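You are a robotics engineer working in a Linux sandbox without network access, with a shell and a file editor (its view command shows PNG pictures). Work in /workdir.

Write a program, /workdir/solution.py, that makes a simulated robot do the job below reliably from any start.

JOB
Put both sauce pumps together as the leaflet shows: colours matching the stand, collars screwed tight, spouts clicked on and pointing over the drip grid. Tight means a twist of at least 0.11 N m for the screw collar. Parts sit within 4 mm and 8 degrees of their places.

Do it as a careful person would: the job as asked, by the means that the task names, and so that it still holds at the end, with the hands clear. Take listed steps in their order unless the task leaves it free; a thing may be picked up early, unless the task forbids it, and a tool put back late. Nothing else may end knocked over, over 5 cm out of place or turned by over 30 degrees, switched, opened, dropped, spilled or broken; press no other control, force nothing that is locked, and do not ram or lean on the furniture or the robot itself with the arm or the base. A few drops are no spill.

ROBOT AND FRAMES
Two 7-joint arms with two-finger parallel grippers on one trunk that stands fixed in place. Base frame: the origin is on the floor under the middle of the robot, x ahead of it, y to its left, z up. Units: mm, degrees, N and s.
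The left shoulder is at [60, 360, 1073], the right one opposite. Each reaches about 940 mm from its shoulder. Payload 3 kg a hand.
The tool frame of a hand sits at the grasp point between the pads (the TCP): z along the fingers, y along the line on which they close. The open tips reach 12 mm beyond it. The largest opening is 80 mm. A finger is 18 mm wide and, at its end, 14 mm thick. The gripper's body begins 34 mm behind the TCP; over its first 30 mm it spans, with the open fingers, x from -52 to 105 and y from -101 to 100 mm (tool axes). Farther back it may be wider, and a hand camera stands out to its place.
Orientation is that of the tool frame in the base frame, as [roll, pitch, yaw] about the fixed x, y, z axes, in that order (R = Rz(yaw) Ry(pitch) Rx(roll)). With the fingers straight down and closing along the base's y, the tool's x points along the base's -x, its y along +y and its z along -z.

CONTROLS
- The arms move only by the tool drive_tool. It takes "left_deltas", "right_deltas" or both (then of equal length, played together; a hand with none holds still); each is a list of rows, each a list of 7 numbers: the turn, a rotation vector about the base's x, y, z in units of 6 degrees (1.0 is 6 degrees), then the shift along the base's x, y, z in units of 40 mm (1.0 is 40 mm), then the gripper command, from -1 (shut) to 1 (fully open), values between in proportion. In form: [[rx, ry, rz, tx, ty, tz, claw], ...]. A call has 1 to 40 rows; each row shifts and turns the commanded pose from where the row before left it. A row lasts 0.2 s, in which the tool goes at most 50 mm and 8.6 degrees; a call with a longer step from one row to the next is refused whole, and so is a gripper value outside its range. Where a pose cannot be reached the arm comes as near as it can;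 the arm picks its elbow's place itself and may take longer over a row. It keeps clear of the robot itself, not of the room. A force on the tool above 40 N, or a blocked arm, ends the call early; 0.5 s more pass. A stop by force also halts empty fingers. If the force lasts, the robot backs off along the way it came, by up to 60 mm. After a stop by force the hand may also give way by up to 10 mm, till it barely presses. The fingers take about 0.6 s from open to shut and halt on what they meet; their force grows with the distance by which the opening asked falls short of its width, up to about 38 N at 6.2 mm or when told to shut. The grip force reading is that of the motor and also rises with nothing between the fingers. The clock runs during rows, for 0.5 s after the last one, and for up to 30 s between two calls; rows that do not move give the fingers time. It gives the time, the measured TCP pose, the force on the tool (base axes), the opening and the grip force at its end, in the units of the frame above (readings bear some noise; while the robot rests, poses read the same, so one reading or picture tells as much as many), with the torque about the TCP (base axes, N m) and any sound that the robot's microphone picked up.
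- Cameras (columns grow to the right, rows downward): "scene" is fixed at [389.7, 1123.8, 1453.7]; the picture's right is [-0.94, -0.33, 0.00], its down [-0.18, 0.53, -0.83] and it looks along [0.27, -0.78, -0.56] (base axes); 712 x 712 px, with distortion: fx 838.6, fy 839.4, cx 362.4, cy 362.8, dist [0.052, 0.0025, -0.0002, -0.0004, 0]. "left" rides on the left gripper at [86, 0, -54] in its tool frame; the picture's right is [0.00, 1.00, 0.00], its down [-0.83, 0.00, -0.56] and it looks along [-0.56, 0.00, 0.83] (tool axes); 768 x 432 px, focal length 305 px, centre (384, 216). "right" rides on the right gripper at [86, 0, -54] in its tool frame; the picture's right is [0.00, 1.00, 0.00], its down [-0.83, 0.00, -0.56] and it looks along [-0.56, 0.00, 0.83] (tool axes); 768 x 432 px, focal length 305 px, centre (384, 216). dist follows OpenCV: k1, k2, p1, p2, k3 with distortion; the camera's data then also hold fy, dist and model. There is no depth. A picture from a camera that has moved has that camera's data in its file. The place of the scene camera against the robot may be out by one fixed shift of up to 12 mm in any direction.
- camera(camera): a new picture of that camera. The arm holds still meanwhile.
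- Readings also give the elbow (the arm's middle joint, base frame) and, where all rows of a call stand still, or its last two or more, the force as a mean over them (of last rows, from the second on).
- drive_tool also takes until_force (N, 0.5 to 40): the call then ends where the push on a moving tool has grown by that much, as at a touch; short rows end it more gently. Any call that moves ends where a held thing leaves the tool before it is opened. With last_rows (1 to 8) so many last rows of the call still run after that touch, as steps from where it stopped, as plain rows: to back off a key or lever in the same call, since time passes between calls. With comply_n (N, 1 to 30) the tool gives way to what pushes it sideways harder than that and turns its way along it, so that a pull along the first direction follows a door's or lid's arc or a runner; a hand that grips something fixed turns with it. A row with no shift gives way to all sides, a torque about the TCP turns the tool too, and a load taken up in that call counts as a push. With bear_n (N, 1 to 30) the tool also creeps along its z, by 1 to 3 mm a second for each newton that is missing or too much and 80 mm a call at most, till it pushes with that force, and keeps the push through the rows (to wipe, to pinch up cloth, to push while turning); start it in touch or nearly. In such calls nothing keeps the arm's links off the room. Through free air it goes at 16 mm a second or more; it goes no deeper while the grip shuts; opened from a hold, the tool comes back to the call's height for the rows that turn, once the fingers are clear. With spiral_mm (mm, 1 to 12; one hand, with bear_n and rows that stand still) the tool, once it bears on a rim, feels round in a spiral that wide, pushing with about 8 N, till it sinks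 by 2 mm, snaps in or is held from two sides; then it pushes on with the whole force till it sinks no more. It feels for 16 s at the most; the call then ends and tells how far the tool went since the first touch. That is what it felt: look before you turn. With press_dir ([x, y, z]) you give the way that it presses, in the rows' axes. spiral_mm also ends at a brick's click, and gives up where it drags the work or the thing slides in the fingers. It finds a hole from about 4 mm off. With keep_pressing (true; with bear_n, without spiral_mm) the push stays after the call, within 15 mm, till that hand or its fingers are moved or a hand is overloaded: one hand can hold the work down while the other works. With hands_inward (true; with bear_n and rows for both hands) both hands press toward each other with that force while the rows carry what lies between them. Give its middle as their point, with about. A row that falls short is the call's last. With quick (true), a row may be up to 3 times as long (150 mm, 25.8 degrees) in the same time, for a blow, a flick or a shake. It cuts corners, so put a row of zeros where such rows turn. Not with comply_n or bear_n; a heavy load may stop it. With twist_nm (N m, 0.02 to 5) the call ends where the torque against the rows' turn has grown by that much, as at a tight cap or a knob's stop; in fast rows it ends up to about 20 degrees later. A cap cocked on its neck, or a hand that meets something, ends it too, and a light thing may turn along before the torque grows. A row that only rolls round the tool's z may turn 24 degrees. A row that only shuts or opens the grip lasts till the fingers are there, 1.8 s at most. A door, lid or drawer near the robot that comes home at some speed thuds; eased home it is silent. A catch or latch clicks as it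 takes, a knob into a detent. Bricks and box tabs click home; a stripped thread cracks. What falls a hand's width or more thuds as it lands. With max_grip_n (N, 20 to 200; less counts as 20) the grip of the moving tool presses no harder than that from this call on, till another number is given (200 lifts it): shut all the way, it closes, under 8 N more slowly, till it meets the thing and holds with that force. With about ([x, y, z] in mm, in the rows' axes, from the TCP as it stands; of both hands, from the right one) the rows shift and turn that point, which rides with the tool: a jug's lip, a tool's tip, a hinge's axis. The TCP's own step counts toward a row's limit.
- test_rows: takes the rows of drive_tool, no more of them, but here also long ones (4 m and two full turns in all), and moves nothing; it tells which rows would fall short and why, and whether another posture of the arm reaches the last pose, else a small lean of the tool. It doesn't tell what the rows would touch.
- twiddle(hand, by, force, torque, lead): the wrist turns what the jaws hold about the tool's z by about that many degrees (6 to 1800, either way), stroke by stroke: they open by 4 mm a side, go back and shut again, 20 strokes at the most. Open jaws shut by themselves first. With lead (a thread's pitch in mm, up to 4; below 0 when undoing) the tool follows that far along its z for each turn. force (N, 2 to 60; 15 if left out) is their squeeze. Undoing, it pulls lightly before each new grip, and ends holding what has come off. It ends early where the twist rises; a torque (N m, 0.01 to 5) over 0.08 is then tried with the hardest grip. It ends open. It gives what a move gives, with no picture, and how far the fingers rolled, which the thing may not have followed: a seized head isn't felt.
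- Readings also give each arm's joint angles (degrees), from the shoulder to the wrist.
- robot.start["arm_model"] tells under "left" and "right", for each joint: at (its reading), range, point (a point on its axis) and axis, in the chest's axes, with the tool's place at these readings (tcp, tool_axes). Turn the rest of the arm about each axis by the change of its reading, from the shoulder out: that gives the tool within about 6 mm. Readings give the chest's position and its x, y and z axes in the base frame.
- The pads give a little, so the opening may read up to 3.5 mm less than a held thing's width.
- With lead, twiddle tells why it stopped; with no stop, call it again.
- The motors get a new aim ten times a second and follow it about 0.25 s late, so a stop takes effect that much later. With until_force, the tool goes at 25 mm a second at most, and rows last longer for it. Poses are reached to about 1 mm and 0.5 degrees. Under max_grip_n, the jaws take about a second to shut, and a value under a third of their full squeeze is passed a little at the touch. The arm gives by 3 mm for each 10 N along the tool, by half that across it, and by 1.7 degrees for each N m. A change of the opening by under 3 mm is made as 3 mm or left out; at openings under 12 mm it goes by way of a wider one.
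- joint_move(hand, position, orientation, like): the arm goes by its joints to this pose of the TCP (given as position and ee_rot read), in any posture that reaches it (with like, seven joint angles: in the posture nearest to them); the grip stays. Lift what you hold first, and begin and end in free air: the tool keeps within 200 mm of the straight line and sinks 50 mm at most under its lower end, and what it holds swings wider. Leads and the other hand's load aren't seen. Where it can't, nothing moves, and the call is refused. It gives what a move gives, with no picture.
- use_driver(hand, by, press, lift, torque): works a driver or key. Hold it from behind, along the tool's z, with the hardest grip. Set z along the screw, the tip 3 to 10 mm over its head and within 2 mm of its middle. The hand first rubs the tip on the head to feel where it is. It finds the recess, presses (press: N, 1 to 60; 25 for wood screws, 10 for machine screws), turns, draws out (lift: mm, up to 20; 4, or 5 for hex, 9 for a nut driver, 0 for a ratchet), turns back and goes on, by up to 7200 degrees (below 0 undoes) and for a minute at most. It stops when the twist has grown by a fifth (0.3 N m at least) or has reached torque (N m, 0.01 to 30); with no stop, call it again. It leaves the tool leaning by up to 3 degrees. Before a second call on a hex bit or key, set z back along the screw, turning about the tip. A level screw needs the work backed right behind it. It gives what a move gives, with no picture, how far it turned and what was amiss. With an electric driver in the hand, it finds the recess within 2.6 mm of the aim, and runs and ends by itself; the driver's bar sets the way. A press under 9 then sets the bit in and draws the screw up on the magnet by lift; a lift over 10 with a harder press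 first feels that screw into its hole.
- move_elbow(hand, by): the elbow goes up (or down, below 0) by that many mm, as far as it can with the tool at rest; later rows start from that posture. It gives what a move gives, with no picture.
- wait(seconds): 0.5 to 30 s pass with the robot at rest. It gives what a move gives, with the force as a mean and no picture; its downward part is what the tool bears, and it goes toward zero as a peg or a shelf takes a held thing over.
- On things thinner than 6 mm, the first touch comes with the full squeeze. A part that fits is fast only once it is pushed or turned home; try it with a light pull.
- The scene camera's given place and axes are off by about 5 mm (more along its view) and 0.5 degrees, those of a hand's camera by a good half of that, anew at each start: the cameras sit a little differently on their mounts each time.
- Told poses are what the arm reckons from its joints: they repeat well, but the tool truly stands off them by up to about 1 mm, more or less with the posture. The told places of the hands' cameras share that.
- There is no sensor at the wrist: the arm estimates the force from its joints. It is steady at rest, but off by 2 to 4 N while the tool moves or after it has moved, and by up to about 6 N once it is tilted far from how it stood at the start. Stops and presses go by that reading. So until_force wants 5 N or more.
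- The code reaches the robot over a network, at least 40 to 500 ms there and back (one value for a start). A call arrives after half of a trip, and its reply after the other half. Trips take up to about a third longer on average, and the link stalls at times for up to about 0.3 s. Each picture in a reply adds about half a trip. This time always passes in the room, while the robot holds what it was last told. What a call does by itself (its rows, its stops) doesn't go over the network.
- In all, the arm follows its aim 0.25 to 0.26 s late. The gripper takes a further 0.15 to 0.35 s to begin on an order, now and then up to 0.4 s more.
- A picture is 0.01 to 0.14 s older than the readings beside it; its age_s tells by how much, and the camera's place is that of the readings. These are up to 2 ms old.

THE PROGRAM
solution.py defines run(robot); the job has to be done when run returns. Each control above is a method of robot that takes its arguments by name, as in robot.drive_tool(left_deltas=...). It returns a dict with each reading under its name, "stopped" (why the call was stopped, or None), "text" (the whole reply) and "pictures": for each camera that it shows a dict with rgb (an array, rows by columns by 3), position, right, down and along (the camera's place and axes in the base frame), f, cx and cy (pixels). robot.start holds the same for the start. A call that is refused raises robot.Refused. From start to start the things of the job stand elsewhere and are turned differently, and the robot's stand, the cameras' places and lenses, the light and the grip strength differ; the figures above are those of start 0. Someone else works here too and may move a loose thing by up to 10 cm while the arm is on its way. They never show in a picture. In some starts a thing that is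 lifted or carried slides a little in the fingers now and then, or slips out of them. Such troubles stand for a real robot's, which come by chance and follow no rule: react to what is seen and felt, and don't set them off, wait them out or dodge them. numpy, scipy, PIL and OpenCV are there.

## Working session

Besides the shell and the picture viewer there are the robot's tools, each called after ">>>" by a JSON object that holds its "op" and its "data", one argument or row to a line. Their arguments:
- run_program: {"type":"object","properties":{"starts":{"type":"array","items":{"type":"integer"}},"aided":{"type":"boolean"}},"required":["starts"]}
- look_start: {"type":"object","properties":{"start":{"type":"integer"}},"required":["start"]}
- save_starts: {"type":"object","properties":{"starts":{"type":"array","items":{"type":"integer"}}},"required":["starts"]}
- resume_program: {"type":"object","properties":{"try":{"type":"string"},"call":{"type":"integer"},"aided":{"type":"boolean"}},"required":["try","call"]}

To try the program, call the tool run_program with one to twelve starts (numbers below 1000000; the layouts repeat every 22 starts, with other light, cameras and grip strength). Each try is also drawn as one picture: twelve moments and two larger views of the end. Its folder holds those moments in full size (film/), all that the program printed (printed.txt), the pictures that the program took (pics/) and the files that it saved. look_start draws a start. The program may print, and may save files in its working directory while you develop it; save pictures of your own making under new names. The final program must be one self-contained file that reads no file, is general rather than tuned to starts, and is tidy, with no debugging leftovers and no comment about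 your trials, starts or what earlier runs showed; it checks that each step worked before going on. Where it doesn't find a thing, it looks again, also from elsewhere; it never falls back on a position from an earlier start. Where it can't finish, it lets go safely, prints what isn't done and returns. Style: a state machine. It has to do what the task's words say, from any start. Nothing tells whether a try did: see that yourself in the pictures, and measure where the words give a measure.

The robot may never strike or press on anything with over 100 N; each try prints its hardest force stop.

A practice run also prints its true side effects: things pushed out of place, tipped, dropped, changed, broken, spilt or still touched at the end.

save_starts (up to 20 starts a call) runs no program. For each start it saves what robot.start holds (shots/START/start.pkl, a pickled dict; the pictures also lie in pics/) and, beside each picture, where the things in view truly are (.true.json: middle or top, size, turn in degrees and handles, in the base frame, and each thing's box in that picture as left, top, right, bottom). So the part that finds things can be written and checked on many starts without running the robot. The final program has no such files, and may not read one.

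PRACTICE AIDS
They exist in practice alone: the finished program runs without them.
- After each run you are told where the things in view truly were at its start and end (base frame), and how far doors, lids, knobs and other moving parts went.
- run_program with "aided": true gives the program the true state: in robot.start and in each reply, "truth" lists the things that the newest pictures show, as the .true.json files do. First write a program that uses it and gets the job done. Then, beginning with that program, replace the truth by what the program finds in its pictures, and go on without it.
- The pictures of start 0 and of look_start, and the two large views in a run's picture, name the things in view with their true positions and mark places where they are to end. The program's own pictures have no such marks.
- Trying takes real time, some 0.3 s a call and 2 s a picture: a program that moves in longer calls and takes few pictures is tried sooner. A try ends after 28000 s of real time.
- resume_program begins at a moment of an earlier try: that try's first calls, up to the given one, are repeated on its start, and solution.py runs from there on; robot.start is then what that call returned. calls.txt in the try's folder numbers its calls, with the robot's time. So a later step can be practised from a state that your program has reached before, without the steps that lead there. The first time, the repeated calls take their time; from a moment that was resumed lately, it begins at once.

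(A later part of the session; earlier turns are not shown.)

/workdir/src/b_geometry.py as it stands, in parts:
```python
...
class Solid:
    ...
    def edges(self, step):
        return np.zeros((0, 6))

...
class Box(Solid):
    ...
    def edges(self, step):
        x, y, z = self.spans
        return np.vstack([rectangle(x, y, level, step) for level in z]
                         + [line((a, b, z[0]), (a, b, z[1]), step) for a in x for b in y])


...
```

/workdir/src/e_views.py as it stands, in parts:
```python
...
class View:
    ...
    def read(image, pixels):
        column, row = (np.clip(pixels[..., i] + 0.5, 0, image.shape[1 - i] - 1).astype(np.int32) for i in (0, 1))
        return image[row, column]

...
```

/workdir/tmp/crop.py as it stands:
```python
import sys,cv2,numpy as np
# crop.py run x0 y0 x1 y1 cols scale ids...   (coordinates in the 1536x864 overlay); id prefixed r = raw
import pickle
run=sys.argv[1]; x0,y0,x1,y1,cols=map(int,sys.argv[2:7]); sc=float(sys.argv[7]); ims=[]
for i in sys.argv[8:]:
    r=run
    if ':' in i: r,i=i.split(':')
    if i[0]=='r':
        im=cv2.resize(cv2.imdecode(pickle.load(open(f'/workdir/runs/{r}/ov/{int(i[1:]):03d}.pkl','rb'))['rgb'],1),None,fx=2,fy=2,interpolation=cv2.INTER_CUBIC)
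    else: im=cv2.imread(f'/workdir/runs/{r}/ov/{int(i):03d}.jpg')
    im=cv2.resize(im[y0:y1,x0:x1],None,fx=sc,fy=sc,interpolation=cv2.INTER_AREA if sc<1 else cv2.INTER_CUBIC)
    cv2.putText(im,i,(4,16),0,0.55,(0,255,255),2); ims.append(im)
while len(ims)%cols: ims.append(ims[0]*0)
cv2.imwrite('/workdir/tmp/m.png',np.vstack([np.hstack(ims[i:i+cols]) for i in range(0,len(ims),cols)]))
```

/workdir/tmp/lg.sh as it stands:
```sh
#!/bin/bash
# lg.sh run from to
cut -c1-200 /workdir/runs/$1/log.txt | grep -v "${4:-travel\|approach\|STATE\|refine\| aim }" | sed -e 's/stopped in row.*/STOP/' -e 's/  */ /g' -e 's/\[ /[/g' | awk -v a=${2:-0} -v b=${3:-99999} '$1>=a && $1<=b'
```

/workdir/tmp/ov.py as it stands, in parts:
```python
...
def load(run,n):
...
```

```bash
cd /workdir
tmp/lg.sh 020_start9 660 1500 "STATE\|track\|approach\| aim \|travel\|touch" | cut -c1-190 | head -120
```

```text
665 #374 inspect plunger@[679.7 191.8 876.6] T5.2 err[-0.3 0.8 0.6] T5 0.85 [-0.3 -0.3 104.1] -96.88 <110> <111>
665 #374 plan collar@[657.5 491.7 757.4] T0.0 err[-0.5 0.7 0.4] T0 left 0.32 [0. 0. 17.4] 0.00 0.00 51.60 None
670 #376 -> collar@[657.8 491.5 757.4] T0.0 err[-0.2 0.5 0.4] T0 0.76 0.40 <112>
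673 #378 -> collar@[658. 491.3 757.4] T0.0 err[-0. 0.3 0.4] T0 0.73 0.39 <113>
681 #382 closed 36.70 36.60
681 #383 load collar@[657.9 491.3 757.3] T0.4 err[-0.1 0.3 -0.7] T0 sup0.37->0.74 d[-0. 0.3 -0.9] r[-0.2 -1.4 -0. ] gap36.7 <114>
681 #383 follow 0.90 0.37 0.74 [0.1 0.2 0.8] [0.1 -1.5 0. ]
687 #387 load collar@[768.6 183.8 967.8] T0.3 err[-0.4 -0.2 -0.2] T0 sup0.33->0.72 d[0.1 0.3 -1. ] r[-0.1 -1.4 -0. ] gap36.3 <115>
687 #387 follow 0.97 0.33 0.71 [0.1 0.3 0.9] [0. -1.5 0. ]
690 #389 load collar@[770. 189.1 946.1] T0.3 err[0. 0.1 -0.9] T0 sup0.35->0.71 d[0.1 0.3 -1. ] r[0. -1.5 0. ] gap36.3 <116>
690 #389 follow 0.95 0.35 0.71 [0.1 0.2 0.9] [0. -1.6 0. ]
692 #391 load collar@[770.6 188.7 928.1] T0.2 err[-0.4 0.7 -0.9] T0 sup0.33->0.72 d[0. 0.3 -0.9] r[-0.1 -1.4 0. ] gap36.3 <117>
692 #391 follow 0.92 0.33 0.71 [0.1 0.2 0.8] [0. -1.5 0. ]
700 #395 inserted 25.87 [-1. 0.8 0.6] STOP
702 #396 SETBACK the collar did not go in
704 #398 load collar@[769. 183.9 968.2] T0.1 err[2. -0.1 -2.8] T32 sup0.22->0.25 d[1.5 -0.5 -0.8] r[-0.5 -3. -0. ] gap36.7 <118>
704 #398 follow 5.35 0.22 0.36 [2.8 0.2 -0.8] [0. -18. 0.]
707 #400 load collar@[772. 187.3 945.5] T0.1 err[2. 0.3 -2.5] T32 sup0.17->0.27 d[-1.4 1.1 0.1] r[0. -2.5 -0. ] gap36.7 <119>
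707 #400 follow 2.34 0.17 0.22 [1.2 0.4 0.8] [0. -7.4 0. ]
710 #402 load collar@[770.3 185.7 928.3] T0.5 err[2.3 0.7 -2.7] T32 sup0.16->0.29 d[-1.3 -0.9 -0.3] r[0.3 -1.4 0. ] gap36.7 <120>
710 #402 follow 2.10 0.16 0.28 [0.5 0. 2. ] [0. -3.2 -0. ]
717 #406 inserted 28.10 [0.3 -1.2 4. ] STOP
719 #407 SETBACK the collar did not go in
722 #409 load collar@[768.8 183.3 967.4] T0.2 err[-0.2 2.3 -2.6] T32 sup0.16->0.18 d[-1.1 0.7 -0.3] r[-0.1 -0. -0. ] gap36.7 <121>
722 #409 follow 2.53 0.16 0.22 [0.4 -0.3 2.5] [0. -2. -0.]
725 #411 load collar@[770.5 185.7 946.3] T0.2 err[-0.5 2.7 -2.7] T32 sup0.13->0.15 d[0.2 -0.5 -1. ] r[-0.1 -1. -0. ] gap36.7 <122>
725 #411 follow 1.52 0.13 0.16 [0.6 -0.3 0.9] [-0. -4.3 -0. ]
728 #413 load collar@[770.3 187.2 927.4] T0.2 err[-0.7 2.2 -2.6] T32 sup0.13->0.21 d[1.2 1.1 -0. ] r[0.1 0.3 0. ] gap36.7 <123>
728 #413 follow 0.88 0.13 0.18 [-0.2 0. -0.9] [0. 0. -0.]
735 #417 inserted 25.25 [-0.7 -0.9 1.7] STOP
737 #418 SETBACK the collar did not go in
740 #420 load collar@[769. 184.4 968.1] T0.3 err[-2. 1.4 -2.9] T32 sup0.13->0.15 d[0.3 -0.9 -1. ] r[0.1 -2.9 0. ] gap36.7 <124>
740 #420 follow 7.93 0.13 0.51 [3.7 0.1 2.1] [0. -27. 0.]
740 #420 SLID
744 #423 load collar@[767.8 187.4 951.5] T7.2 err[0.8 -0.6 -1.5] T12 sup0.48->0.68 d[1.5 0.1 -1. ] r[0.1 -5.4 0.1] gap36.7 <125>
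744 #423 follow 1.79 0.48 0.63 [-0.7 0.1 1. ] [0. -5.6 -0. ]
748 #426 load collar@[765.2 188.2 947.1] T6.4 err[1.2 -0.8 -0.9] T12 sup0.47->0.69 d[1.5 0.1 -1. ] r[0. -5.6 0.1] gap36.7 <126>
748 #426 follow 1.82 0.47 0.66 [-0.7 0.1 1. ] [0. -5.6 -0. ]
758 #432 inserted 27.73 [-1.9 -0.2 5.8] STOP
760 #433 SETBACK the collar did not go in
760 #433 refused 3 [17.3 66.2 -5. 28.6 -2.1 105.7 -18.8] [35.8 38.8 2.1 95.9 0.1 18.2 -183. ]
769 #437 load collar@[665.7 -108. 874.6] T0.5 err[-1.3 1. -0.4] T6 sup0.52->0.71 d[0.8 0.1 -0.8] r[0.2 -1.7 0.1] gap36.7 <127>
769 #437 follow 1.82 0.52 0.66 [-0.6 0.1 1.1] [0. -5.7 -0. ]
772 #439 load collar@[665.5 -108.5 782.7] T0.3 err[-1.5 1.5 -1.3] T5 sup0.42->0.57 d[1.3 0.5 -0.9] r[1.2 -3.4 0.7] gap36.3 <128>
772 #439 follow 2.12 0.42 0.58 [0.1 0.2 0.1] [0.1 -7.8 -0. ]
777 #441 put down [-0.6 -0.1 0.7] [1. -1.5 1.9] STOP
782 #444 plan collar@[665.4 -108.1 757.3] T0.0 err[-1.6 1.9 -26.7] T5 left 0.34 [0. 0. 17.4] 0.00 0.00 51.60 None
791 #448 -> collar@[664.8 -107.9 757.3] T0.0 err[-1.2 0.1 0.3] T0 0.80 0.45 <129>
794 #450 -> collar@[664.8 -107.9 757.3] T0.0 err[-1.2 0.1 0.3] T0 0.78 0.42 <130>
802 #454 closed 36.30 36.60
802 #455 load collar@[664.8 -107.8 757.6] T0.1 err[-1.2 0.2 -0.4] T0 sup0.46->0.79 d[-0.4 0.2 -0.3] r[0.1 -1.2 0. ] gap36.3 <131>
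802 #455 follow 0.58 0.46 0.79 [0.3 0.2 0.4] [0. -1.2 -0. ]
812 #459 load collar@[769.2 184. 967.9] T0.1 err[0.2 -0. -0.1] T0 sup0.44->0.78 d[-0.2 0.2 -0.5] r[0.1 -1.3 0. ] gap36.3 <132>
812 #459 follow 0.63 0.44 0.78 [0.2 0.2 0.5] [0. -1.2 0. ]
815 #461 load collar@[769.4 185.7 944.2] T0.5 err[0.4 -0.3 0.2] T1 sup0.46->0.78 d[-0.2 0.2 -0.5] r[0. -1.2 0. ] gap36.3 <133>
815 #461 follow 0.62 0.46 0.78 [0.2 0.2 0.5] [0. -1.2 -0. ]
818 #463 load collar@[769.8 185.5 927.1] T0.4 err[0.8 -0.5 0.1] T0 sup0.46->0.79 d[-0. 0.3 -0.6] r[0.2 -1.1 0. ] gap36.3 <134>
818 #463 follow 0.63 0.46 0.78 [0.1 0.2 0.5] [-0. -1.1 -0. ]
825 #467 inserted 29.19 [0.3 -0.5 3. ] STOP
827 #468 SETBACK the collar did not go in
829 #470 load collar@[768.6 183.1 967. ] T0.1 err[0.6 0.1 -1. ] T2 sup0.23->0.70 d[-0.5 0.5 -1.4] r[-0.8 -3. -0. ] gap35.9 <135>
829 #470 follow 1.64 0.23 0.67 [0.4 0.3 1.5] [0.1 -2.9 0. ]
832 #472 load collar@[769.7 189.6 945.5] T0.4 err[0.7 0.6 -1.5] T2 sup0.26->0.69 d[-0.5 0.5 -1.4] r[-0.7 -2.9 -0. ] gap35.9 <136>
832 #472 follow 1.65 0.26 0.65 [0.4 0.3 1.5] [0.1 -2.8 0. ]
835 #474 load collar@[768.9 190. 927.4] T0.1 err[-0.1 1. -0.6] T2 sup0.25->0.66 d[-0.5 0.5 -1.3] r[-0.6 -3.1 -0. ] gap35.9 <137>
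835 #474 follow 1.60 0.25 0.63 [0.5 0.4 1.3] [0.1 -3.3 0. ]
842 #478 inserted 24.93 [0.1 -0.9 5.3] STOP
845 #479 SETBACK the collar did not go in
850 #481 load collar@[768.8 184.1 967.5] T0.2 err[-1.2 -1.9 -3.5] T18 sup0.18->0.24 d[-2.7 -0. 2.5] r[0.3 0.3 -0. ] gap35.5 <138>
850 #481 follow 4.86 0.18 0.55 [2.5 0.2 3.1] [0. -13. 0.]
850 #481 SLID
853 #483 load collar@[773.1 186.8 946.8] T0.2 err[0.1 0.8 -0.2] T5 sup0.53->0.67 d[1.2 0.2 -1.5] r[-0. -1.4 -0. ] gap35.5 <139>
853 #483 follow 1.41 0.53 0.65 [-0.4 0.1 1.3] [0. -1.7 0. ]
855 #485 load collar@[771.6 184.3 927.1] T0.5 err[-0.4 0.3 0.1] T5 sup0.51->0.69 d[1.2 0.2 -1.5] r[0. -1.5 0. ] gap35.5 <140>
855 #485 follow 1.41 0.51 0.66 [-0.4 0.1 1.3] [-0. -1.7 0. ]
862 #489 inserted 29.47 [-1.9 1.5 3.4] STOP
864 #490 SETBACK the collar did not go in
871 #492 load collar@[768.9 184.1 967.9] T0.3 err[-1.1 0.1 -0.1] T4 sup0.56->0.68 d[1.5 0.2 -1.7] r[-0.1 -1.4 -0. ] gap35.5 <141>
871 #492 follow 1.66 0.56 0.65 [-0.5 0.1 1.5] [0. -1.7 0. ]
874 #494 load collar@[769. 180.2 944.9] T0.3 err[-1. 0.2 -0.1] T4 sup0.59->0.68 d[1.5 0.2 -1.7] r[0.1 -1.4 0. ] gap35.5 <142>
874 #494 follow 1.71 0.59 0.64 [-0.6 0.2 1.6] [0. -1.7 0. ]
876 #496 load collar@[768.1 179.8 928.6] T0.5 err[-0.9 -0.2 -0.4] T5 sup0.57->0.72 d[1.3 0.2 -1.6] r[-0. -1.6 -0. ] gap35.5 <143>
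876 #496 follow 1.55 0.57 0.68 [-0.5 0.2 1.4] [0. -1.9 0. ]
886 #501 inserted -1.21 [0.8 -1. 6. ] None
898 #510 inspect collar@[769.5 183.2 870.6] T2.2 err[0.5 0.2 0.6] T0 0.79 [-0.8 -1.1 121.1] 1.48 <144> <145>
928 #514 twiddle [-1.2 0.6 -1. ] 0.22 [-10.2 49.6 32.8 80.3 -28.9 58.4 -165.4] 55.00 ['fingers rolled: 360.0', 'strokes: 3']
959 #516 twiddle [0.1 -0.1 -1.8] 0.14 [-9.6 49.9 32.3 79.6 -28.7 58.7 -165.5] 54.60 ['fingers rolled: 360.0', 'strokes: 3']
990 #518 twiddle [-0.4 -0.4 -1.8] 0.41 [-9.5 50. 32.2 79.2 -28.2 59.3 -165.8] 54.20 ['fingers rolled: 360.0', 'strokes: 3']
1012 #520 twiddle [0.1 -0.9 0.1] 0.30 [-10.5 50.2 33.5 79.7 -29.7 58.7 -173.8] 53.80 ['fingers rolled: 2.0', 'strokes: 2', 'stopped: the twist at the wrist rose to the torque asked for']
1025 #529 inspect collar@[768.9 183.1 861. ] T2.3 err[-0.1 0.1 0. ] T0 0.76 [-0.3 -1. 111.4] 1.20 <147> <148>
1025 #529 plan collar@[785.6 -255.9 754.9] T17.3 err[0.6 -0.9 -0.1] T18 right 0.67 [0. 0. 19.3] 15.00 2.29 51.60 None
1034 #533 -> collar@[786.6 -254.2 754.5] T19.7 err[1.6 0.8 -0.5] T18 0.79 0.49 <149>
1037 #535 -> collar@[786.1 -254.3 754.3] T20.9 err[1.1 0.7 -0.7] T18 0.59 0.32 <150>
1045 #539 closed 36.30 36.60
1045 #540 load collar@[786.6 -253.9 754.6] T21.1 err[0.6 1.1 -0.4] T18 sup0.57->0.73 d[1.4 0.1 -0.8] r[-0.6 1.6 -0.2] gap36.3 <151>
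1045 #540 follow 1.05 0.57 0.69 [-0.9 0.1 0.3] [0.1 1.5 0. ]
1052 #544 load collar@[677.3 193.8 967.5] T0.2 err[-0.7 -0.2 -0.5] T3 sup0.52->0.68 d[1.3 0.1 -0.8] r[-0.4 1.3 -0.1] gap36.3 <152>
1052 #544 follow 1.28 0.52 0.66 [-0.9 0.1 0.9] [0.1 1.4 -0. ]
1055 #546 load collar@[681.7 190.8 946.6] T0.2 err[-0.3 -0.2 -0.4] T3 sup0.52->0.69 d[1.3 0.1 -0.7] r[-0.3 1.4 -0.1] gap36.3 <153>
1055 #546 follow 1.26 0.52 0.67 [-0.9 0.1 0.8] [0.1 1.4 -0. ]
1057 #548 load collar@[683.7 192.3 927.7] T0.2 err[-1.3 0.3 -1.3] T3 sup0.51->0.70 d[1.4 0.1 -0.8] r[-0.3 1.3 -0.1] gap36.3 <154>
1057 #548 follow 1.34 0.51 0.68 [-0.9 0.1 0.9] [0.1 1.4 -0. ]
1065 #552 inserted -2.28 [0.3 -0.4 6.8] None
1083 #561 inspect collar@[678.2 194.3 869.8] T0.8 err[-0.8 0.3 -0.2] T0 0.77 [-0.8 -0.5 119.4] -30.64 <155> <156>
1112 #565 twiddle [-1.6 -0.1 -1.1] 0.61 [-17.3 34.6 35.2 106.8 -26.6 46.4 -163.5] 54.60 ['fingers rolled: 360.0', 'strokes: 3']
1143 #567 twiddle [-0.9 -1.2 -1.4] 0.30 [-17.6 35.1 35.8 106.2 -27.3 47.2 -163. ] 54.20 ['fingers rolled: 360.0', 'strokes: 3']
1175 #569 twiddle [-1.9 -0.4 -2.3] 0.10 [-18.2 35.4 36.4 106.2 -27.6 47.6 -163.3] 54.20 ['fingers rolled: 360.0', 'strokes: 3']
1190 #571 twiddle [-0.7 -1.2 0.2] 0.22 [-19.6 36.2 38.1 105.8 -29.1 48.1 -172.4] 53.80 ['fingers rolled: 3.0', 'strokes: 2', 'stopped: the twist at the wrist rose to the torque asked for']
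1203 #580 inspect collar@[677.6 193.9 861.4] T2.5 err[-0.4 -0.1 0.4] T0 0.79 [0.1 -0.9 111.7] 0.31 <158> <159>
1203 #580 plan sesame oil spout@[710.5 581. 759. ] T0.0 err[-0.5 1. 0. ] T0 left 0.00 [0. 0. 14.4] 0.00 0.00 43.00 None
1208 #582 -> sesame oil spout@[710.2 580. 759. ] T0.0 err[-0.8 -0. 0. ] T0 0.90 0.47 <160>
1210 #584 -> sesame oil spout@[710.3 580. 759. ] T0.0 err[-0.7 0. 0. ] T0 0.83 0.44 <161>
1218 #588 closed 27.30 28
1218 #589 load sesame oil spout@[710.3 580.1 759.2] T0.2 err[-0.7 0.1 0.2] T0 sup0.62->0.82 d[1.1 0.4 -0.8] r[0.2 -1. -0.2] gap27.3 <162>
1218 #589 follow 1.31 0.62 0.77 [-0.8 0.3 0.5] [-0.1 -1.5 0. ]
1223 #592 SETBACK the left arm was stopped on its way
1223 #592 SETBACK the sesame oil spout slipped out of the fingers
1243 #601 found sesame oil spout@[795.4 553.5 765.2] T171.6 err[0.4 0.5 1.2] T172 0.81 0.60
1243 #601 SETBACK the sesame oil spout can't be taken where it lies
1257 #609 found sesame oil spout@[795.2 553. 765.1] T171.8 err[0.2 0. 1.1] T172 0.84 0.59
```

```bash
cd /workdir && cat > tmp/a1.py <<'E'
exec(open('/workdir/tmp/ov.py').read())
v,things=load('020_start9',117)
for t in v.truth:
    if 'plunger' in t['name'] or 'collar' in t['name']: print(t)
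E
python tmp/a1.py; grep -h "inserted" runs/020_start*/log.txt | wc -l; for s in 1 2 3 4 5 6 7 8 9 10 18; do echo -n "$s: "; grep "SETBACK" runs/020_start$s/log.txt | cut -d' ' -f4- | sort | uniq -c | tr '\n' ';' | sed 's/  */ /g'; echo; done; tmp/lg.sh 020_start9 686 702 "xxx" | cut -c1-190
```

```text
{'name': 'pump plunger', 'centre': [680.0, 191.0, 876.0], 'size': [17.0, 17.0, 63.0], 'yaw': -127.0, 'tilt': 5, 'foot_top_z': [844.0, 908.0]}
{'name': 'pump plunger', 'centre': [769.0, 182.0, 876.0], 'size': [17.0, 17.0, 63.0], 'yaw': 37.0, 'tilt': 5, 'foot_top_z': [844.0, 909.0]}
{'name': 'screw collar', 'centre': [771.0, 188.0, 929.0], 'size': [37.0, 37.0, 19.0], 'yaw': -38.0, 'tilt': 0, 'foot_top_z': [919.0, 938.0]}
{'name': 'screw collar', 'centre': [785.0, -255.0, 755.0], 'size': [37.0, 37.0, 19.0], 'yaw': -55.0, 'tilt': 18, 'foot_top_z': [738.0, 772.0]}
163
1:  2 the plunger is not clearly seen in its place;
2:  1 the ball is no longer where it was; 1 the sesame oil jar slipped out of the fingers; 4 the sesame oil spout did not go in; 1 the sesame oil spout is no longer where it was;
3: 
4: 
5:  13 no barrel is to be found; 1 the barrel slipped out of the fingers;
6: 
7:  1 the soy sauce jar did not go in;
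8:  4 the barrel did not go in; 1 the barrel was not gripped as planned; 6 the collar did not go in; 1 the soy sauce jar did not go in; 1 the spring slipped out of the fingers;
9:  1 the barrel slipped out of the fingers; 7 the collar did not go in; 1 the left arm was stopped on its way; 13 the sesame oil spout can't be taken where it lies; 1 the sesame oil spout slipped out of the fingers;
10:  6 no ball is to be found; 6 the ball can't be taken where it lies; 4 the ball was not gripped as planned; 8 the sesame oil jar did not go in; 1 the sesame oil jar is no longer where it was;
18:  1 the left arm was stopped on its way; 1 the plunger slipped out of the fingers;
687 #386 travel left [769.3 184.3 976.1] 865.00 [12.6 38.1 1.9 77. -1.6 64.9 -114.7] 0.36 None
687 #387 load collar@[768.6 183.8 967.8] T0.3 err[-0.4 -0.2 -0.2] T0 sup0.33->0.72 d[0.1 0.3 -1. ] r[-0.1 -1.4 -0. ] gap36.3 <115>
687 #387 follow 0.97 0.33 0.71 [0.1 0.3 0.9] [0. -1.5 0. ]
687 #387 track [725.5 207.5 740.8] 173.29 0.82
687 #387 aim collar@[768.6 183.8 967.8] T0.3 err[-0.4 -0.2 -0.2] T0 <115>
690 #388 approach [0.8 1.2 0.1] [0.2 -1.1 2.7] None
690 #389 load collar@[770. 189.1 946.1] T0.3 err[0. 0.1 -0.9] T0 sup0.35->0.71 d[0.1 0.3 -1. ] r[0. -1.5 0. ] gap36.3 <116>
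690 #389 follow 0.95 0.35 0.71 [0.1 0.2 0.9] [0. -1.6 0. ]
690 #389 track [725.9 207.8 741.1] 173.27 0.82
690 #389 aim collar@[770. 189.1 946.1] T0.3 err[0. 0.1 -0.9] T0 <116>
692 #390 approach [-0.3 0.3 0.3] [0.9 -2. 1. ] None
692 #391 load collar@[770.6 188.7 928.1] T0.2 err[-0.4 0.7 -0.9] T0 sup0.33->0.72 d[0. 0.3 -0.9] r[-0.1 -1.4 0. ] gap36.3 <117>
692 #391 follow 0.92 0.33 0.71 [0.1 0.2 0.8] [0. -1.5 0. ]
692 #391 track [725.7 207.7 741. ] 173.27 0.82
692 #391 aim collar@[770.6 188.7 928.1] T0.2 err[-0.4 0.7 -0.9] T0 <117>
694 #392 approach [-0. 0.4 -0.1] [1.6 0. 0.5] None
697 #393 touch [773.7 185.8 909.8] [0.4 0. 4.2]
700 #395 touch [773.8 185.6 906.1] [-1. 0.8 0.6]
700 #395 inserted 25.87 [-1. 0.8 0.6] STOP
702 #396 SETBACK the collar did not go in
702 #396 STATE recover collar
702 #396 STATE fit_part collar
```

```bash
cd /workdir && grep "inspect plunger" runs/020_start9/log.txt | cut -c1-150; python tmp/crop.py 020_start9 568 220 968 620 4 0.9 115 116 117 132 133 134 142 143
```

```text
603 #334 STATE inspect plunger
610 #339 inspect plunger@[768.8 184.6 875.6] T1.9 err[-0.2  2.6 -0.4] T5 0.62 [ -0.6  -1.4 103.9] 1.78 <102> <103>
656 #367 STATE inspect plunger
665 #374 inspect plunger@[679.7 191.8 876.6] T5.2 err[-0.3  0.8  0.6] T5 0.85 [ -0.3  -0.3 104.1] -96.88 <110> <111>
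```

View /workdir/tmp/m.png

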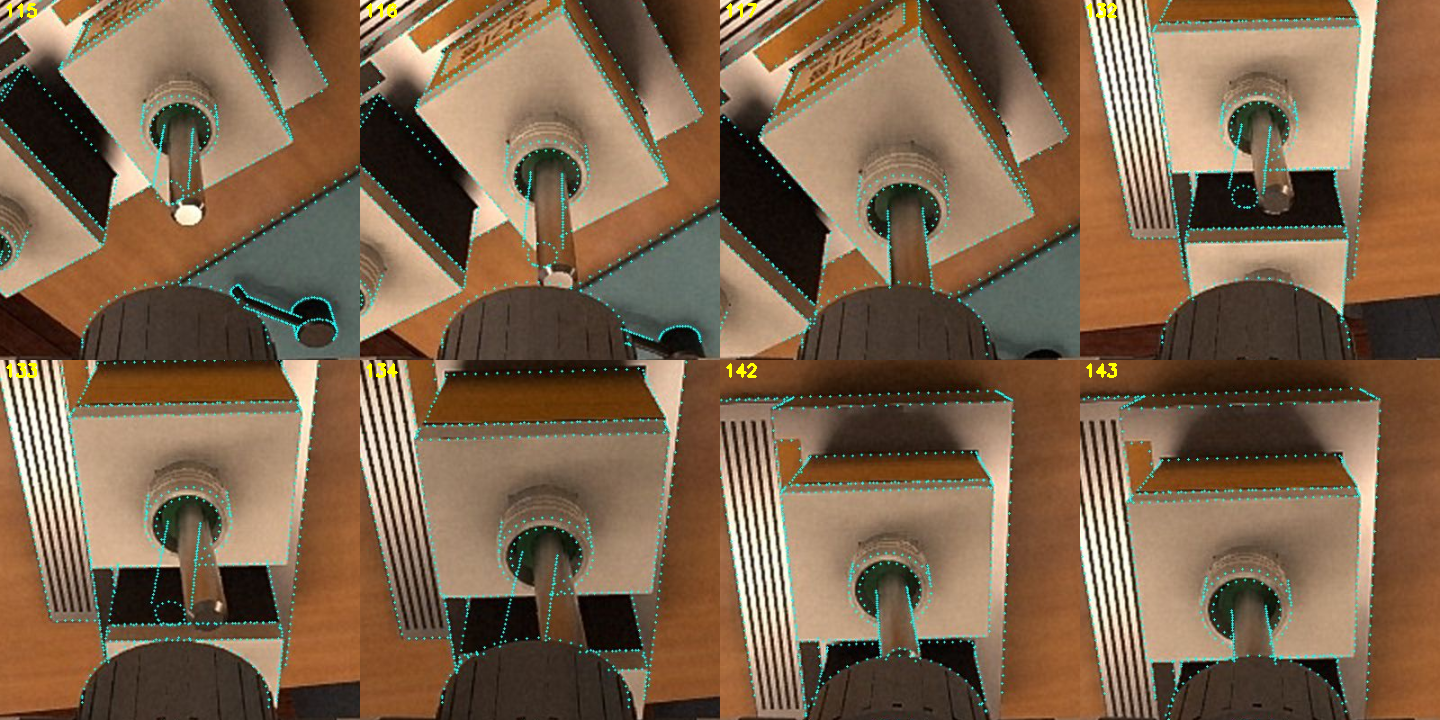

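```bash
cd /workdir && tmp/lg.sh 020_start8 780 1000 "STATE\|track\|approach\| aim \|travel\|follow" | cut -c1-150 | grep -v touch | head -60;  tmp/lg.sh 020_start2 1085 1200 "STATE\|track\|approach\| aim \|travel\|touch" | cut -c1-170 | head -50
```

```text
783 #483 inserted -0.02 [0.4 0.3 2.8] STOP
793 #491 inspect plunger@[784.9 146.3 875.4] T4.4 err[0.9 0.3 -0.6] T4 0.63 [1.8 3.3 104.2] -130.36 <149> <150>
793 #491 plan plunger@[587.7 -203.7 779.7] T0.0 err[-1.3 -1.7 0.7] T0 left 0.03 [0. 0. 52.] 0.00 0.00 24.70 None
799 #493 -> plunger@[588.9 -202. 779.7] T0.0 err[-0.1 0. 0.7] T0 0.76 0.28 <151>
801 #495 -> plunger@[588.9 -202.2 779.7] T0.0 err[-0.1 -0.2 0.7] T0 0.77 0.32 <152>
807 #499 closed 9.80 9.70
807 #500 load plunger@[588.2 -201.4 779.6] T0.1 err[0.2 -0.4 -0.4] T0 sup0.42->0.70 d[0.7 0.6 -1.3] r[-0.2 -2. 0. ] gap9.8 <153>
813 #504 load plunger@[697.6 125.9 947.3] T0.1 err[0.6 -0.1 0.3] T0 sup0.45->0.66 d[1.5 0.4 -1.9] r[0.2 -2.5 0. ] gap9.8 <154>
815 #506 load plunger@[696.7 125.9 925.9] T0.1 err[0.7 -0.1 -0.1] T0 sup0.56->0.72 d[1. 0.5 -1.2] r[1. -1.5 0. ] gap9.8 <155>
817 #508 load plunger@[696.5 126. 908.1] T0.1 err[0.5 -0. 0.1] T0 sup0.51->0.69 d[1.5 0.4 -1.8] r[0.7 -2.5 0. ] gap9.8 <156>
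823 #511 inserted -0.40 [-0.1 0.8 2.2] STOP
833 #519 inspect plunger@[697.9 124.4 876.7] T4.1 err[-0.1 0.4 0.7] T4 0.84 [-0.9 -1. 105.1] -174.24 <157> <158>
833 #519 plan collar@[625.6 -81.1 757.3] T0.0 err[-1.4 -1.1 0.3] T0 left 0.35 [0. 0. 17.4] 0.00 0.00 51.60 None
840 #521 -> collar@[627.3 -80.7 757.3] T0.0 err[0.3 -0.7 0.3] T0 0.81 0.46 <159>
842 #523 -> collar@[627. -80.7 757.3] T0.0 err[-0. -0.7 0.3] T0 0.74 0.41 <160>
848 #527 closed 36.30 36.60
848 #528 load collar@[627.1 -80.9 757.4] T0.2 err[0.1 -0.9 0.4] T0 sup0.41->0.72 d[0.3 0.5 -0.9] r[-0.3 -1.3 -0. ] gap36.3 <161>
854 #532 load collar@[784.5 147.4 966.2] T0.1 err[0.5 -0.6 -0.8] T0 sup0.36->0.69 d[0.5 0.4 -1.1] r[-0.1 -1.3 0. ] gap36.3 <162>
856 #534 load collar@[788. 145.9 943.1] T0.2 err[0. -1.1 0.1] T0 sup0.36->0.69 d[0.3 0.4 -1. ] r[-0.2 -1.3 0. ] gap36.3 <163>
858 #536 load collar@[788.3 145.3 926.9] T0.2 err[0.3 -0.7 -0.1] T0 sup0.37->0.68 d[0.4 0.5 -1. ] r[-0.2 -1.3 0. ] gap36.3 <164>
863 #539 inserted 30.68 [1.8 1. 1.8] STOP
865 #540 SETBACK the collar did not go in
866 #542 load collar@[784.5 146.6 967.3] T0.2 err[0.5 -0.4 0.3] T0 sup0.37->0.69 d[0.5 0.4 -1.1] r[-0.1 -1.3 0. ] gap36.3 <165>
869 #544 load collar@[788.4 145.1 945. ] T0.2 err[0.4 -0.9 -0. ] T0 sup0.38->0.68 d[0.4 0.4 -1. ] r[-0.1 -1.3 0. ] gap36.3 <166>
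871 #546 load collar@[788.7 145.4 925.9] T0.1 err[-0.3 -0.6 -0.1] T0 sup0.38->0.68 d[0.5 0.4 -1.1] r[-0.2 -1.2 0. ] gap36.3 <167>
876 #549 inserted 30.95 [-0.9 0.2 2. ] STOP
878 #550 SETBACK the collar did not go in
880 #552 load collar@[784.4 146.5 966.6] T0.3 err[-0.6 -0.5 -0.4] T0 sup0.40->0.76 d[0.5 0.4 -1.1] r[-0.2 -1.3 0. ] gap36.3 <168>
882 #554 load collar@[787.2 144.6 945.2] T0.2 err[0.2 -0.4 -0.8] T0 sup0.40->0.77 d[0.5 0.4 -1.1] r[-0.2 -1.3 0. ] gap36.3 <169>
884 #556 load collar@[787.5 144.4 926.1] T0.3 err[0.5 -0.6 0.1] T0 sup0.41->0.75 d[0.4 0.5 -1. ] r[-0.3 -1.3 0. ] gap36.3 <170>
889 #559 inserted 31.20 [-0.3 1.6 1.7] STOP
891 #560 SETBACK the collar did not go in
898 #562 load collar@[784.5 147. 966.3] T0.1 err[-0.5 -0. -0.7] T0 sup0.33->0.68 d[0.5 0.4 -1.1] r[-0.1 -1.1 0. ] gap36.3 <171>
900 #564 load collar@[786. 147.9 943.9] T0.1 err[-0. -0.1 -0.1] T0 sup0.30->0.66 d[0.3 0.5 -1. ] r[-0.3 -1.2 -0. ] gap36.3 <172>
902 #566 load collar@[783.7 147.9 926.2] T0.1 err[-0.3 -0.1 -0.8] T0 sup0.30->0.62 d[0. 0.5 -0.7] r[-0.3 -1.9 -0. ] gap36.3 <173>
907 #569 inserted 30.70 [0.8 1. 2.8] STOP
909 #570 SETBACK the collar did not go in
914 #573 load collar@[638.2 -43.7 874.5] T0.2 err[0.2 -0.7 -0.5] T0 sup0.37->0.69 d[0.4 0.3 -1. ] r[-0.4 -1.1 0. ] gap36.3 <174>
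917 #575 load collar@[638.2 -44.5 782.4] T0.2 err[0.2 -0.5 -0.6] T0 sup0.36->0.69 d[0.5 0.3 -1.1] r[-0.3 -1.1 0. ] gap36.3 <175>
921 #577 put down [-0.7 -0.2 -0. ] [-0.5 1.1 2.4] STOP
925 #580 plan collar@[637.3 -44.3 757.3] T0.0 err[-0.7 -0.3 -25.7] T0 left 0.34 [0. 0. 17.4] 0.00 0.00 51.60 None
930 #584 -> collar@[638. -44.1 757.3] T0.0 err[1. -1.1 0.3] T0 0.79 0.46 <176>
933 #586 -> collar@[638.1 -44.3 757.3] T0.0 err[1.1 -1.3 0.3] T0 0.76 0.42 <177>
939 #590 closed 36.70 36.60
939 #591 load collar@[638.4 -44.6 757.3] T0.1 err[0.4 -0.6 0.3] T0 sup0.35->0.73 d[-0.2 0.4 -0.8] r[-0.2 -1.4 -0. ] gap36.7 <178>
947 #595 load collar@[783.8 147. 966.7] T0.1 err[-0.2 -1. -0.3] T0 sup0.26->0.60 d[-0.3 0.3 -0.6] r[-0.1 -2.5 -0. ] gap36.7 <179>
950 #597 load collar@[784.3 150.8 943.9] T0.1 err[-0.7 -0.2 -0.1] T0 sup0.25->0.59 d[-0.3 0.3 -0.6] r[-0.1 -2.2 -0. ] gap36.7 <180>
952 #599 load collar@[783.5 150.6 927.1] T0.1 err[-0.5 -0.4 0.1] T0 sup0.26->0.61 d[-0.3 0.3 -0.6] r[-0.2 -2. -0. ] gap36.7 <181>
958 #603 inserted 29.46 [1. 1.6 3.3] STOP
960 #604 SETBACK the collar did not go in
967 #606 load collar@[783.5 147. 966.6] T0.3 err[-0.5 -1. -0.4] T4 sup0.29->0.73 d[0.1 0.3 -1.2] r[0.3 3. 0. ] gap36.3 <182>
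969 #608 load collar@[786. 150.3 945. ] T0.2 err[-0. -0.7 -1. ] T5 sup0.29->0.75 d[0.4 0.4 -1.4] r[0.2 3.1 0. ] gap36.3 <183>
971 #610 load collar@[785.8 150. 926.8] T0.2 err[-0.2 -1. -0.2] T5 sup0.28->0.74 d[0.4 0.4 -1.4] r[0.2 3.1 0. ] gap36.3 <184>
977 #613 inserted 30.55 [0.3 1.2 1.1] STOP
979 #614 SETBACK the collar did not go in
980 #616 load collar@[785.1 145.8 967. ] T0.2 err[0.1 -1.2 -0. ] T4 sup0.28->0.75 d[0.2 0.4 -1.3] r[0.2 3. -0. ] gap36.3 <185>
982 #618 load collar@[785.2 143.2 944.5] T0.1 err[0.2 -0.8 -0.5] T4 sup0.28->0.75 d[0.2 0.4 -1.3] r[0.3 3. -0. ] gap36.3 <186>
985 #620 load collar@[783.4 142.9 926.9] T0.1 err[0.4 -1.1 -0.1] T4 sup0.29->0.74 d[0.3 0.4 -1.4] r[0.2 3.1 -0. ] gap36.3 <187>
993 #625 inserted -1.15 [0.8 1.7 6. ] None
1088 #487 -> sesame oil spout@[827.9 515.8 759. ] T0.0 err[-1.1 0.8 -0. ] T0 0.85 0.46 <138>
1091 #489 -> sesame oil spout@[828.1 515.8 759. ] T0.0 err[-0.9 0.8 -0. ] T0 0.72 0.44 <139>
1099 #493 closed 28.10 28
1099 #494 load sesame oil spout@[828.5 516. 759.3] T0.1 err[-0.5 1. 0.3] T0 sup0.66->0.79 d[-0.2 -0.4 -0.3] r[-0.2 -0.5 0.4] gap28.1 <140>
1099 #494 follow 0.28 0.66 0.76 [0.2 -0.1 0.2] [0. -0.1 -0.1]
1106 #498 load sesame oil spout@[701.3 186.4 967.4] T0.1 err[1.3 3.4 12.4] T0 sup0.16->0.22 d[0.6 0.3 0.4] r[-0. 0.9 0.1] gap26.8 <141>
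1106 #498 follow 4.75 0.16 0.22 [-0.7 -0.1 -4.7] [-0. 7.7 -0. ]
1109 #500 load sesame oil spout@[702.2 186. 946.1] T0.1 err[1.2 3. 12.1] T0 sup0.20->0.22 d[1. 0.2 0.6] r[0.1 1.6 0.1] gap26.8 <142>
1109 #500 follow 2.98 0.20 0.23 [-0.3 0. -3. ] [0. 3.9 -0. ]
1112 #502 load sesame oil spout@[702.2 185.8 929.2] T0.1 err[1.2 3.8 12.2] T0 sup0.16->0.23 d[0.5 -0.5 -0.5] r[0.4 -0.9 -0.6] gap26.8 <143>
1112 #502 follow 1.20 0.16 0.21 [0. 0. -1.2] [-0. -0.7 -0. ]
1117 #505 inserted 11.84 [-1.2 -1.4 2.5] STOP
1119 #506 SETBACK the sesame oil spout did not go in
1120 #508 load sesame oil spout@[700.1 186.5 968.3] T0.1 err[1.1 3.5 12.3] T0 sup0.18->0.24 d[1. -0.6 1.5] r[-0.2 3.6 0.3] gap26.8 <144>
1120 #508 follow 4.37 0.18 0.25 [-0.6 -0.2 -4.4] [-0. 6.3 -0. ]
1124 #510 load sesame oil spout@[701.9 184.7 947.3] T0.1 err[0.9 3.7 12.3] T0 sup0.16->0.20 d[0.2 -0.2 0.9] r[-0.2 -0. 0.1] gap26.8 <145>
1124 #510 follow 2.72 0.16 0.22 [-0.1 0.1 -2.8] [0. 2.1 -0. ]
1126 #512 load sesame oil spout@[702.2 184.9 928.2] T0.2 err[1.2 2.9 12.2] T0 sup0.24->0.24 d[-0.1 0.1 -0.3] r[0.3 -0.3 -0. ] gap26.8 <146>
1126 #512 follow 0.76 0.24 0.23 [0. 0. 0.8] [-0. -0.8 0. ]
1132 #515 inserted 12.08 [-0.7 0.1 1.6] STOP
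1133 #516 SETBACK the sesame oil spout did not go in
1135 #518 load sesame oil spout@[699.7 186.2 968.7] T0.2 err[0.7 3.2 12.7] T0 sup0.18->0.20 d[0.1 -0.2 0.1] r[0. 0.4 0. ] gap26.8 <147>
1135 #518 follow 4.17 0.18 0.22 [-0.7 -0.1 -3.7] [0. 8.3 -0. ]
1138 #520 load sesame oil spout@[702. 185.7 946.1] T0.3 err[1. 3.7 12.1] T0 sup0.14->0.19 d[1.6 0.3 0.1] r[-0. 2.1 -0. ] gap26.8 <148>
1138 #520 follow 2.75 0.14 0.23 [-0.4 0. -2.7] [0. 4.4 -0. ]
1140 #522 load sesame oil spout@[702.8 186.4 928.7] T0.2 err[0.8 3.4 12.7] T0 sup0.21->0.21 d[0.6 0.5 0.2] r[0. 0.5 0.1] gap26.8 <149>
1140 #522 follow 0.24 0.21 0.21 [-0. 0. -0.2] [-0. 0. 0.]
1146 #525 inserted 11.60 [-0.9 -0.7 2.9] STOP
1148 #526 SETBACK the sesame oil spout did not go in
1149 #528 load sesame oil spout@[700.1 185.9 968.5] T0.2 err[1.1 2.9 12.5] T0 sup0.17->0.19 d[0.8 -0.9 1. ] r[-0.3 2.3 -0. ] gap26.8 <150>
1149 #528 follow 4.62 0.17 0.22 [-0.7 0.1 -4.5] [0. 8. -0.]
1152 #530 load sesame oil spout@[701.8 183.9 947.2] T0.3 err[0.8 3.9 12.2] T0 sup0.19->0.22 d[0.9 -0.2 0.5] r[0.1 1.4 0. ] gap26.8 <151>
1152 #530 follow 1.60 0.19 0.20 [-0.2 0. -1.5] [-0. 3.1 -0. ]
1154 #532 load sesame oil spout@[701.6 184.9 929. ] T0.3 err[0.6 3.9 12. ] T0 sup0.19->0.25 d[0.8 0.4 -0.1] r[0.1 1. 0. ] gap26.8 <152>
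1154 #532 follow 0.30 0.19 0.22 [-0.1 0. 0. ] [-0. 0.7 0. ]
1160 #535 inserted 11.69 [0.7 -1.7 2.5] STOP
1162 #536 SETBACK the sesame oil spout did not go in
1164 #538 load sesame oil spout@[652.8 -22.4 876. ] T0.1 err[2.8 1.6 12. ] T0 sup0.17->0.27 d[1.4 -0.2 0.8] r[-0. 1.1 0. ] gap26.8 <153>
1164 #538 follow 2.36 0.17 0.24 [-0.2 -0.1 -2.4] [0. 2. -0.]
1168 #540 load sesame oil spout@[651.3 -25.4 784.7] T0.3 err[3.3 1.6 11.7] T0 sup0.12->0.17 d[1.7 0.5 -0. ] r[0.1 1.6 -0. ] gap26.8 <154>
1168 #540 follow 1.88 0.12 0.19 [-0.2 0. -1.9] [0. 1.9 0. ]
1173 #542 put down [0.5 -1. 12.2] [-0.1 -0.7 0.4] STOP
1178 #545 plan sesame oil spout@[652.4 -25. 771.4] T0.4 err[4.4 2. -1.6] T0 left 0.00 [0. 0. 14.4] 0.00 0.40 43.00 None
1183 #549 -> sesame oil spout@[652.2 -26.9 771.3] T4.3 err[2.2 0.1 12.3] T0 0.48 0.08 <155>
1186 #551 -> sesame oil spout@[652.4 -26.9 771. ] T6.6 err[2.4 0.1 12. ] T0 0.24 -0.00 <156>
1186 #551 SETBACK the sesame oil spout is no longer where it was
```

```bash
cd /workdir && python tmp/crop.py 020_start8 568 220 968 620 4 0.9 162 163 165 171 179 182 185 186; cp tmp/m.png tmp/m1.png;  python tmp/crop.py 020_start2 468 364 1068 864 3 0.8 140 141 r141
```

```text
(no output)
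```

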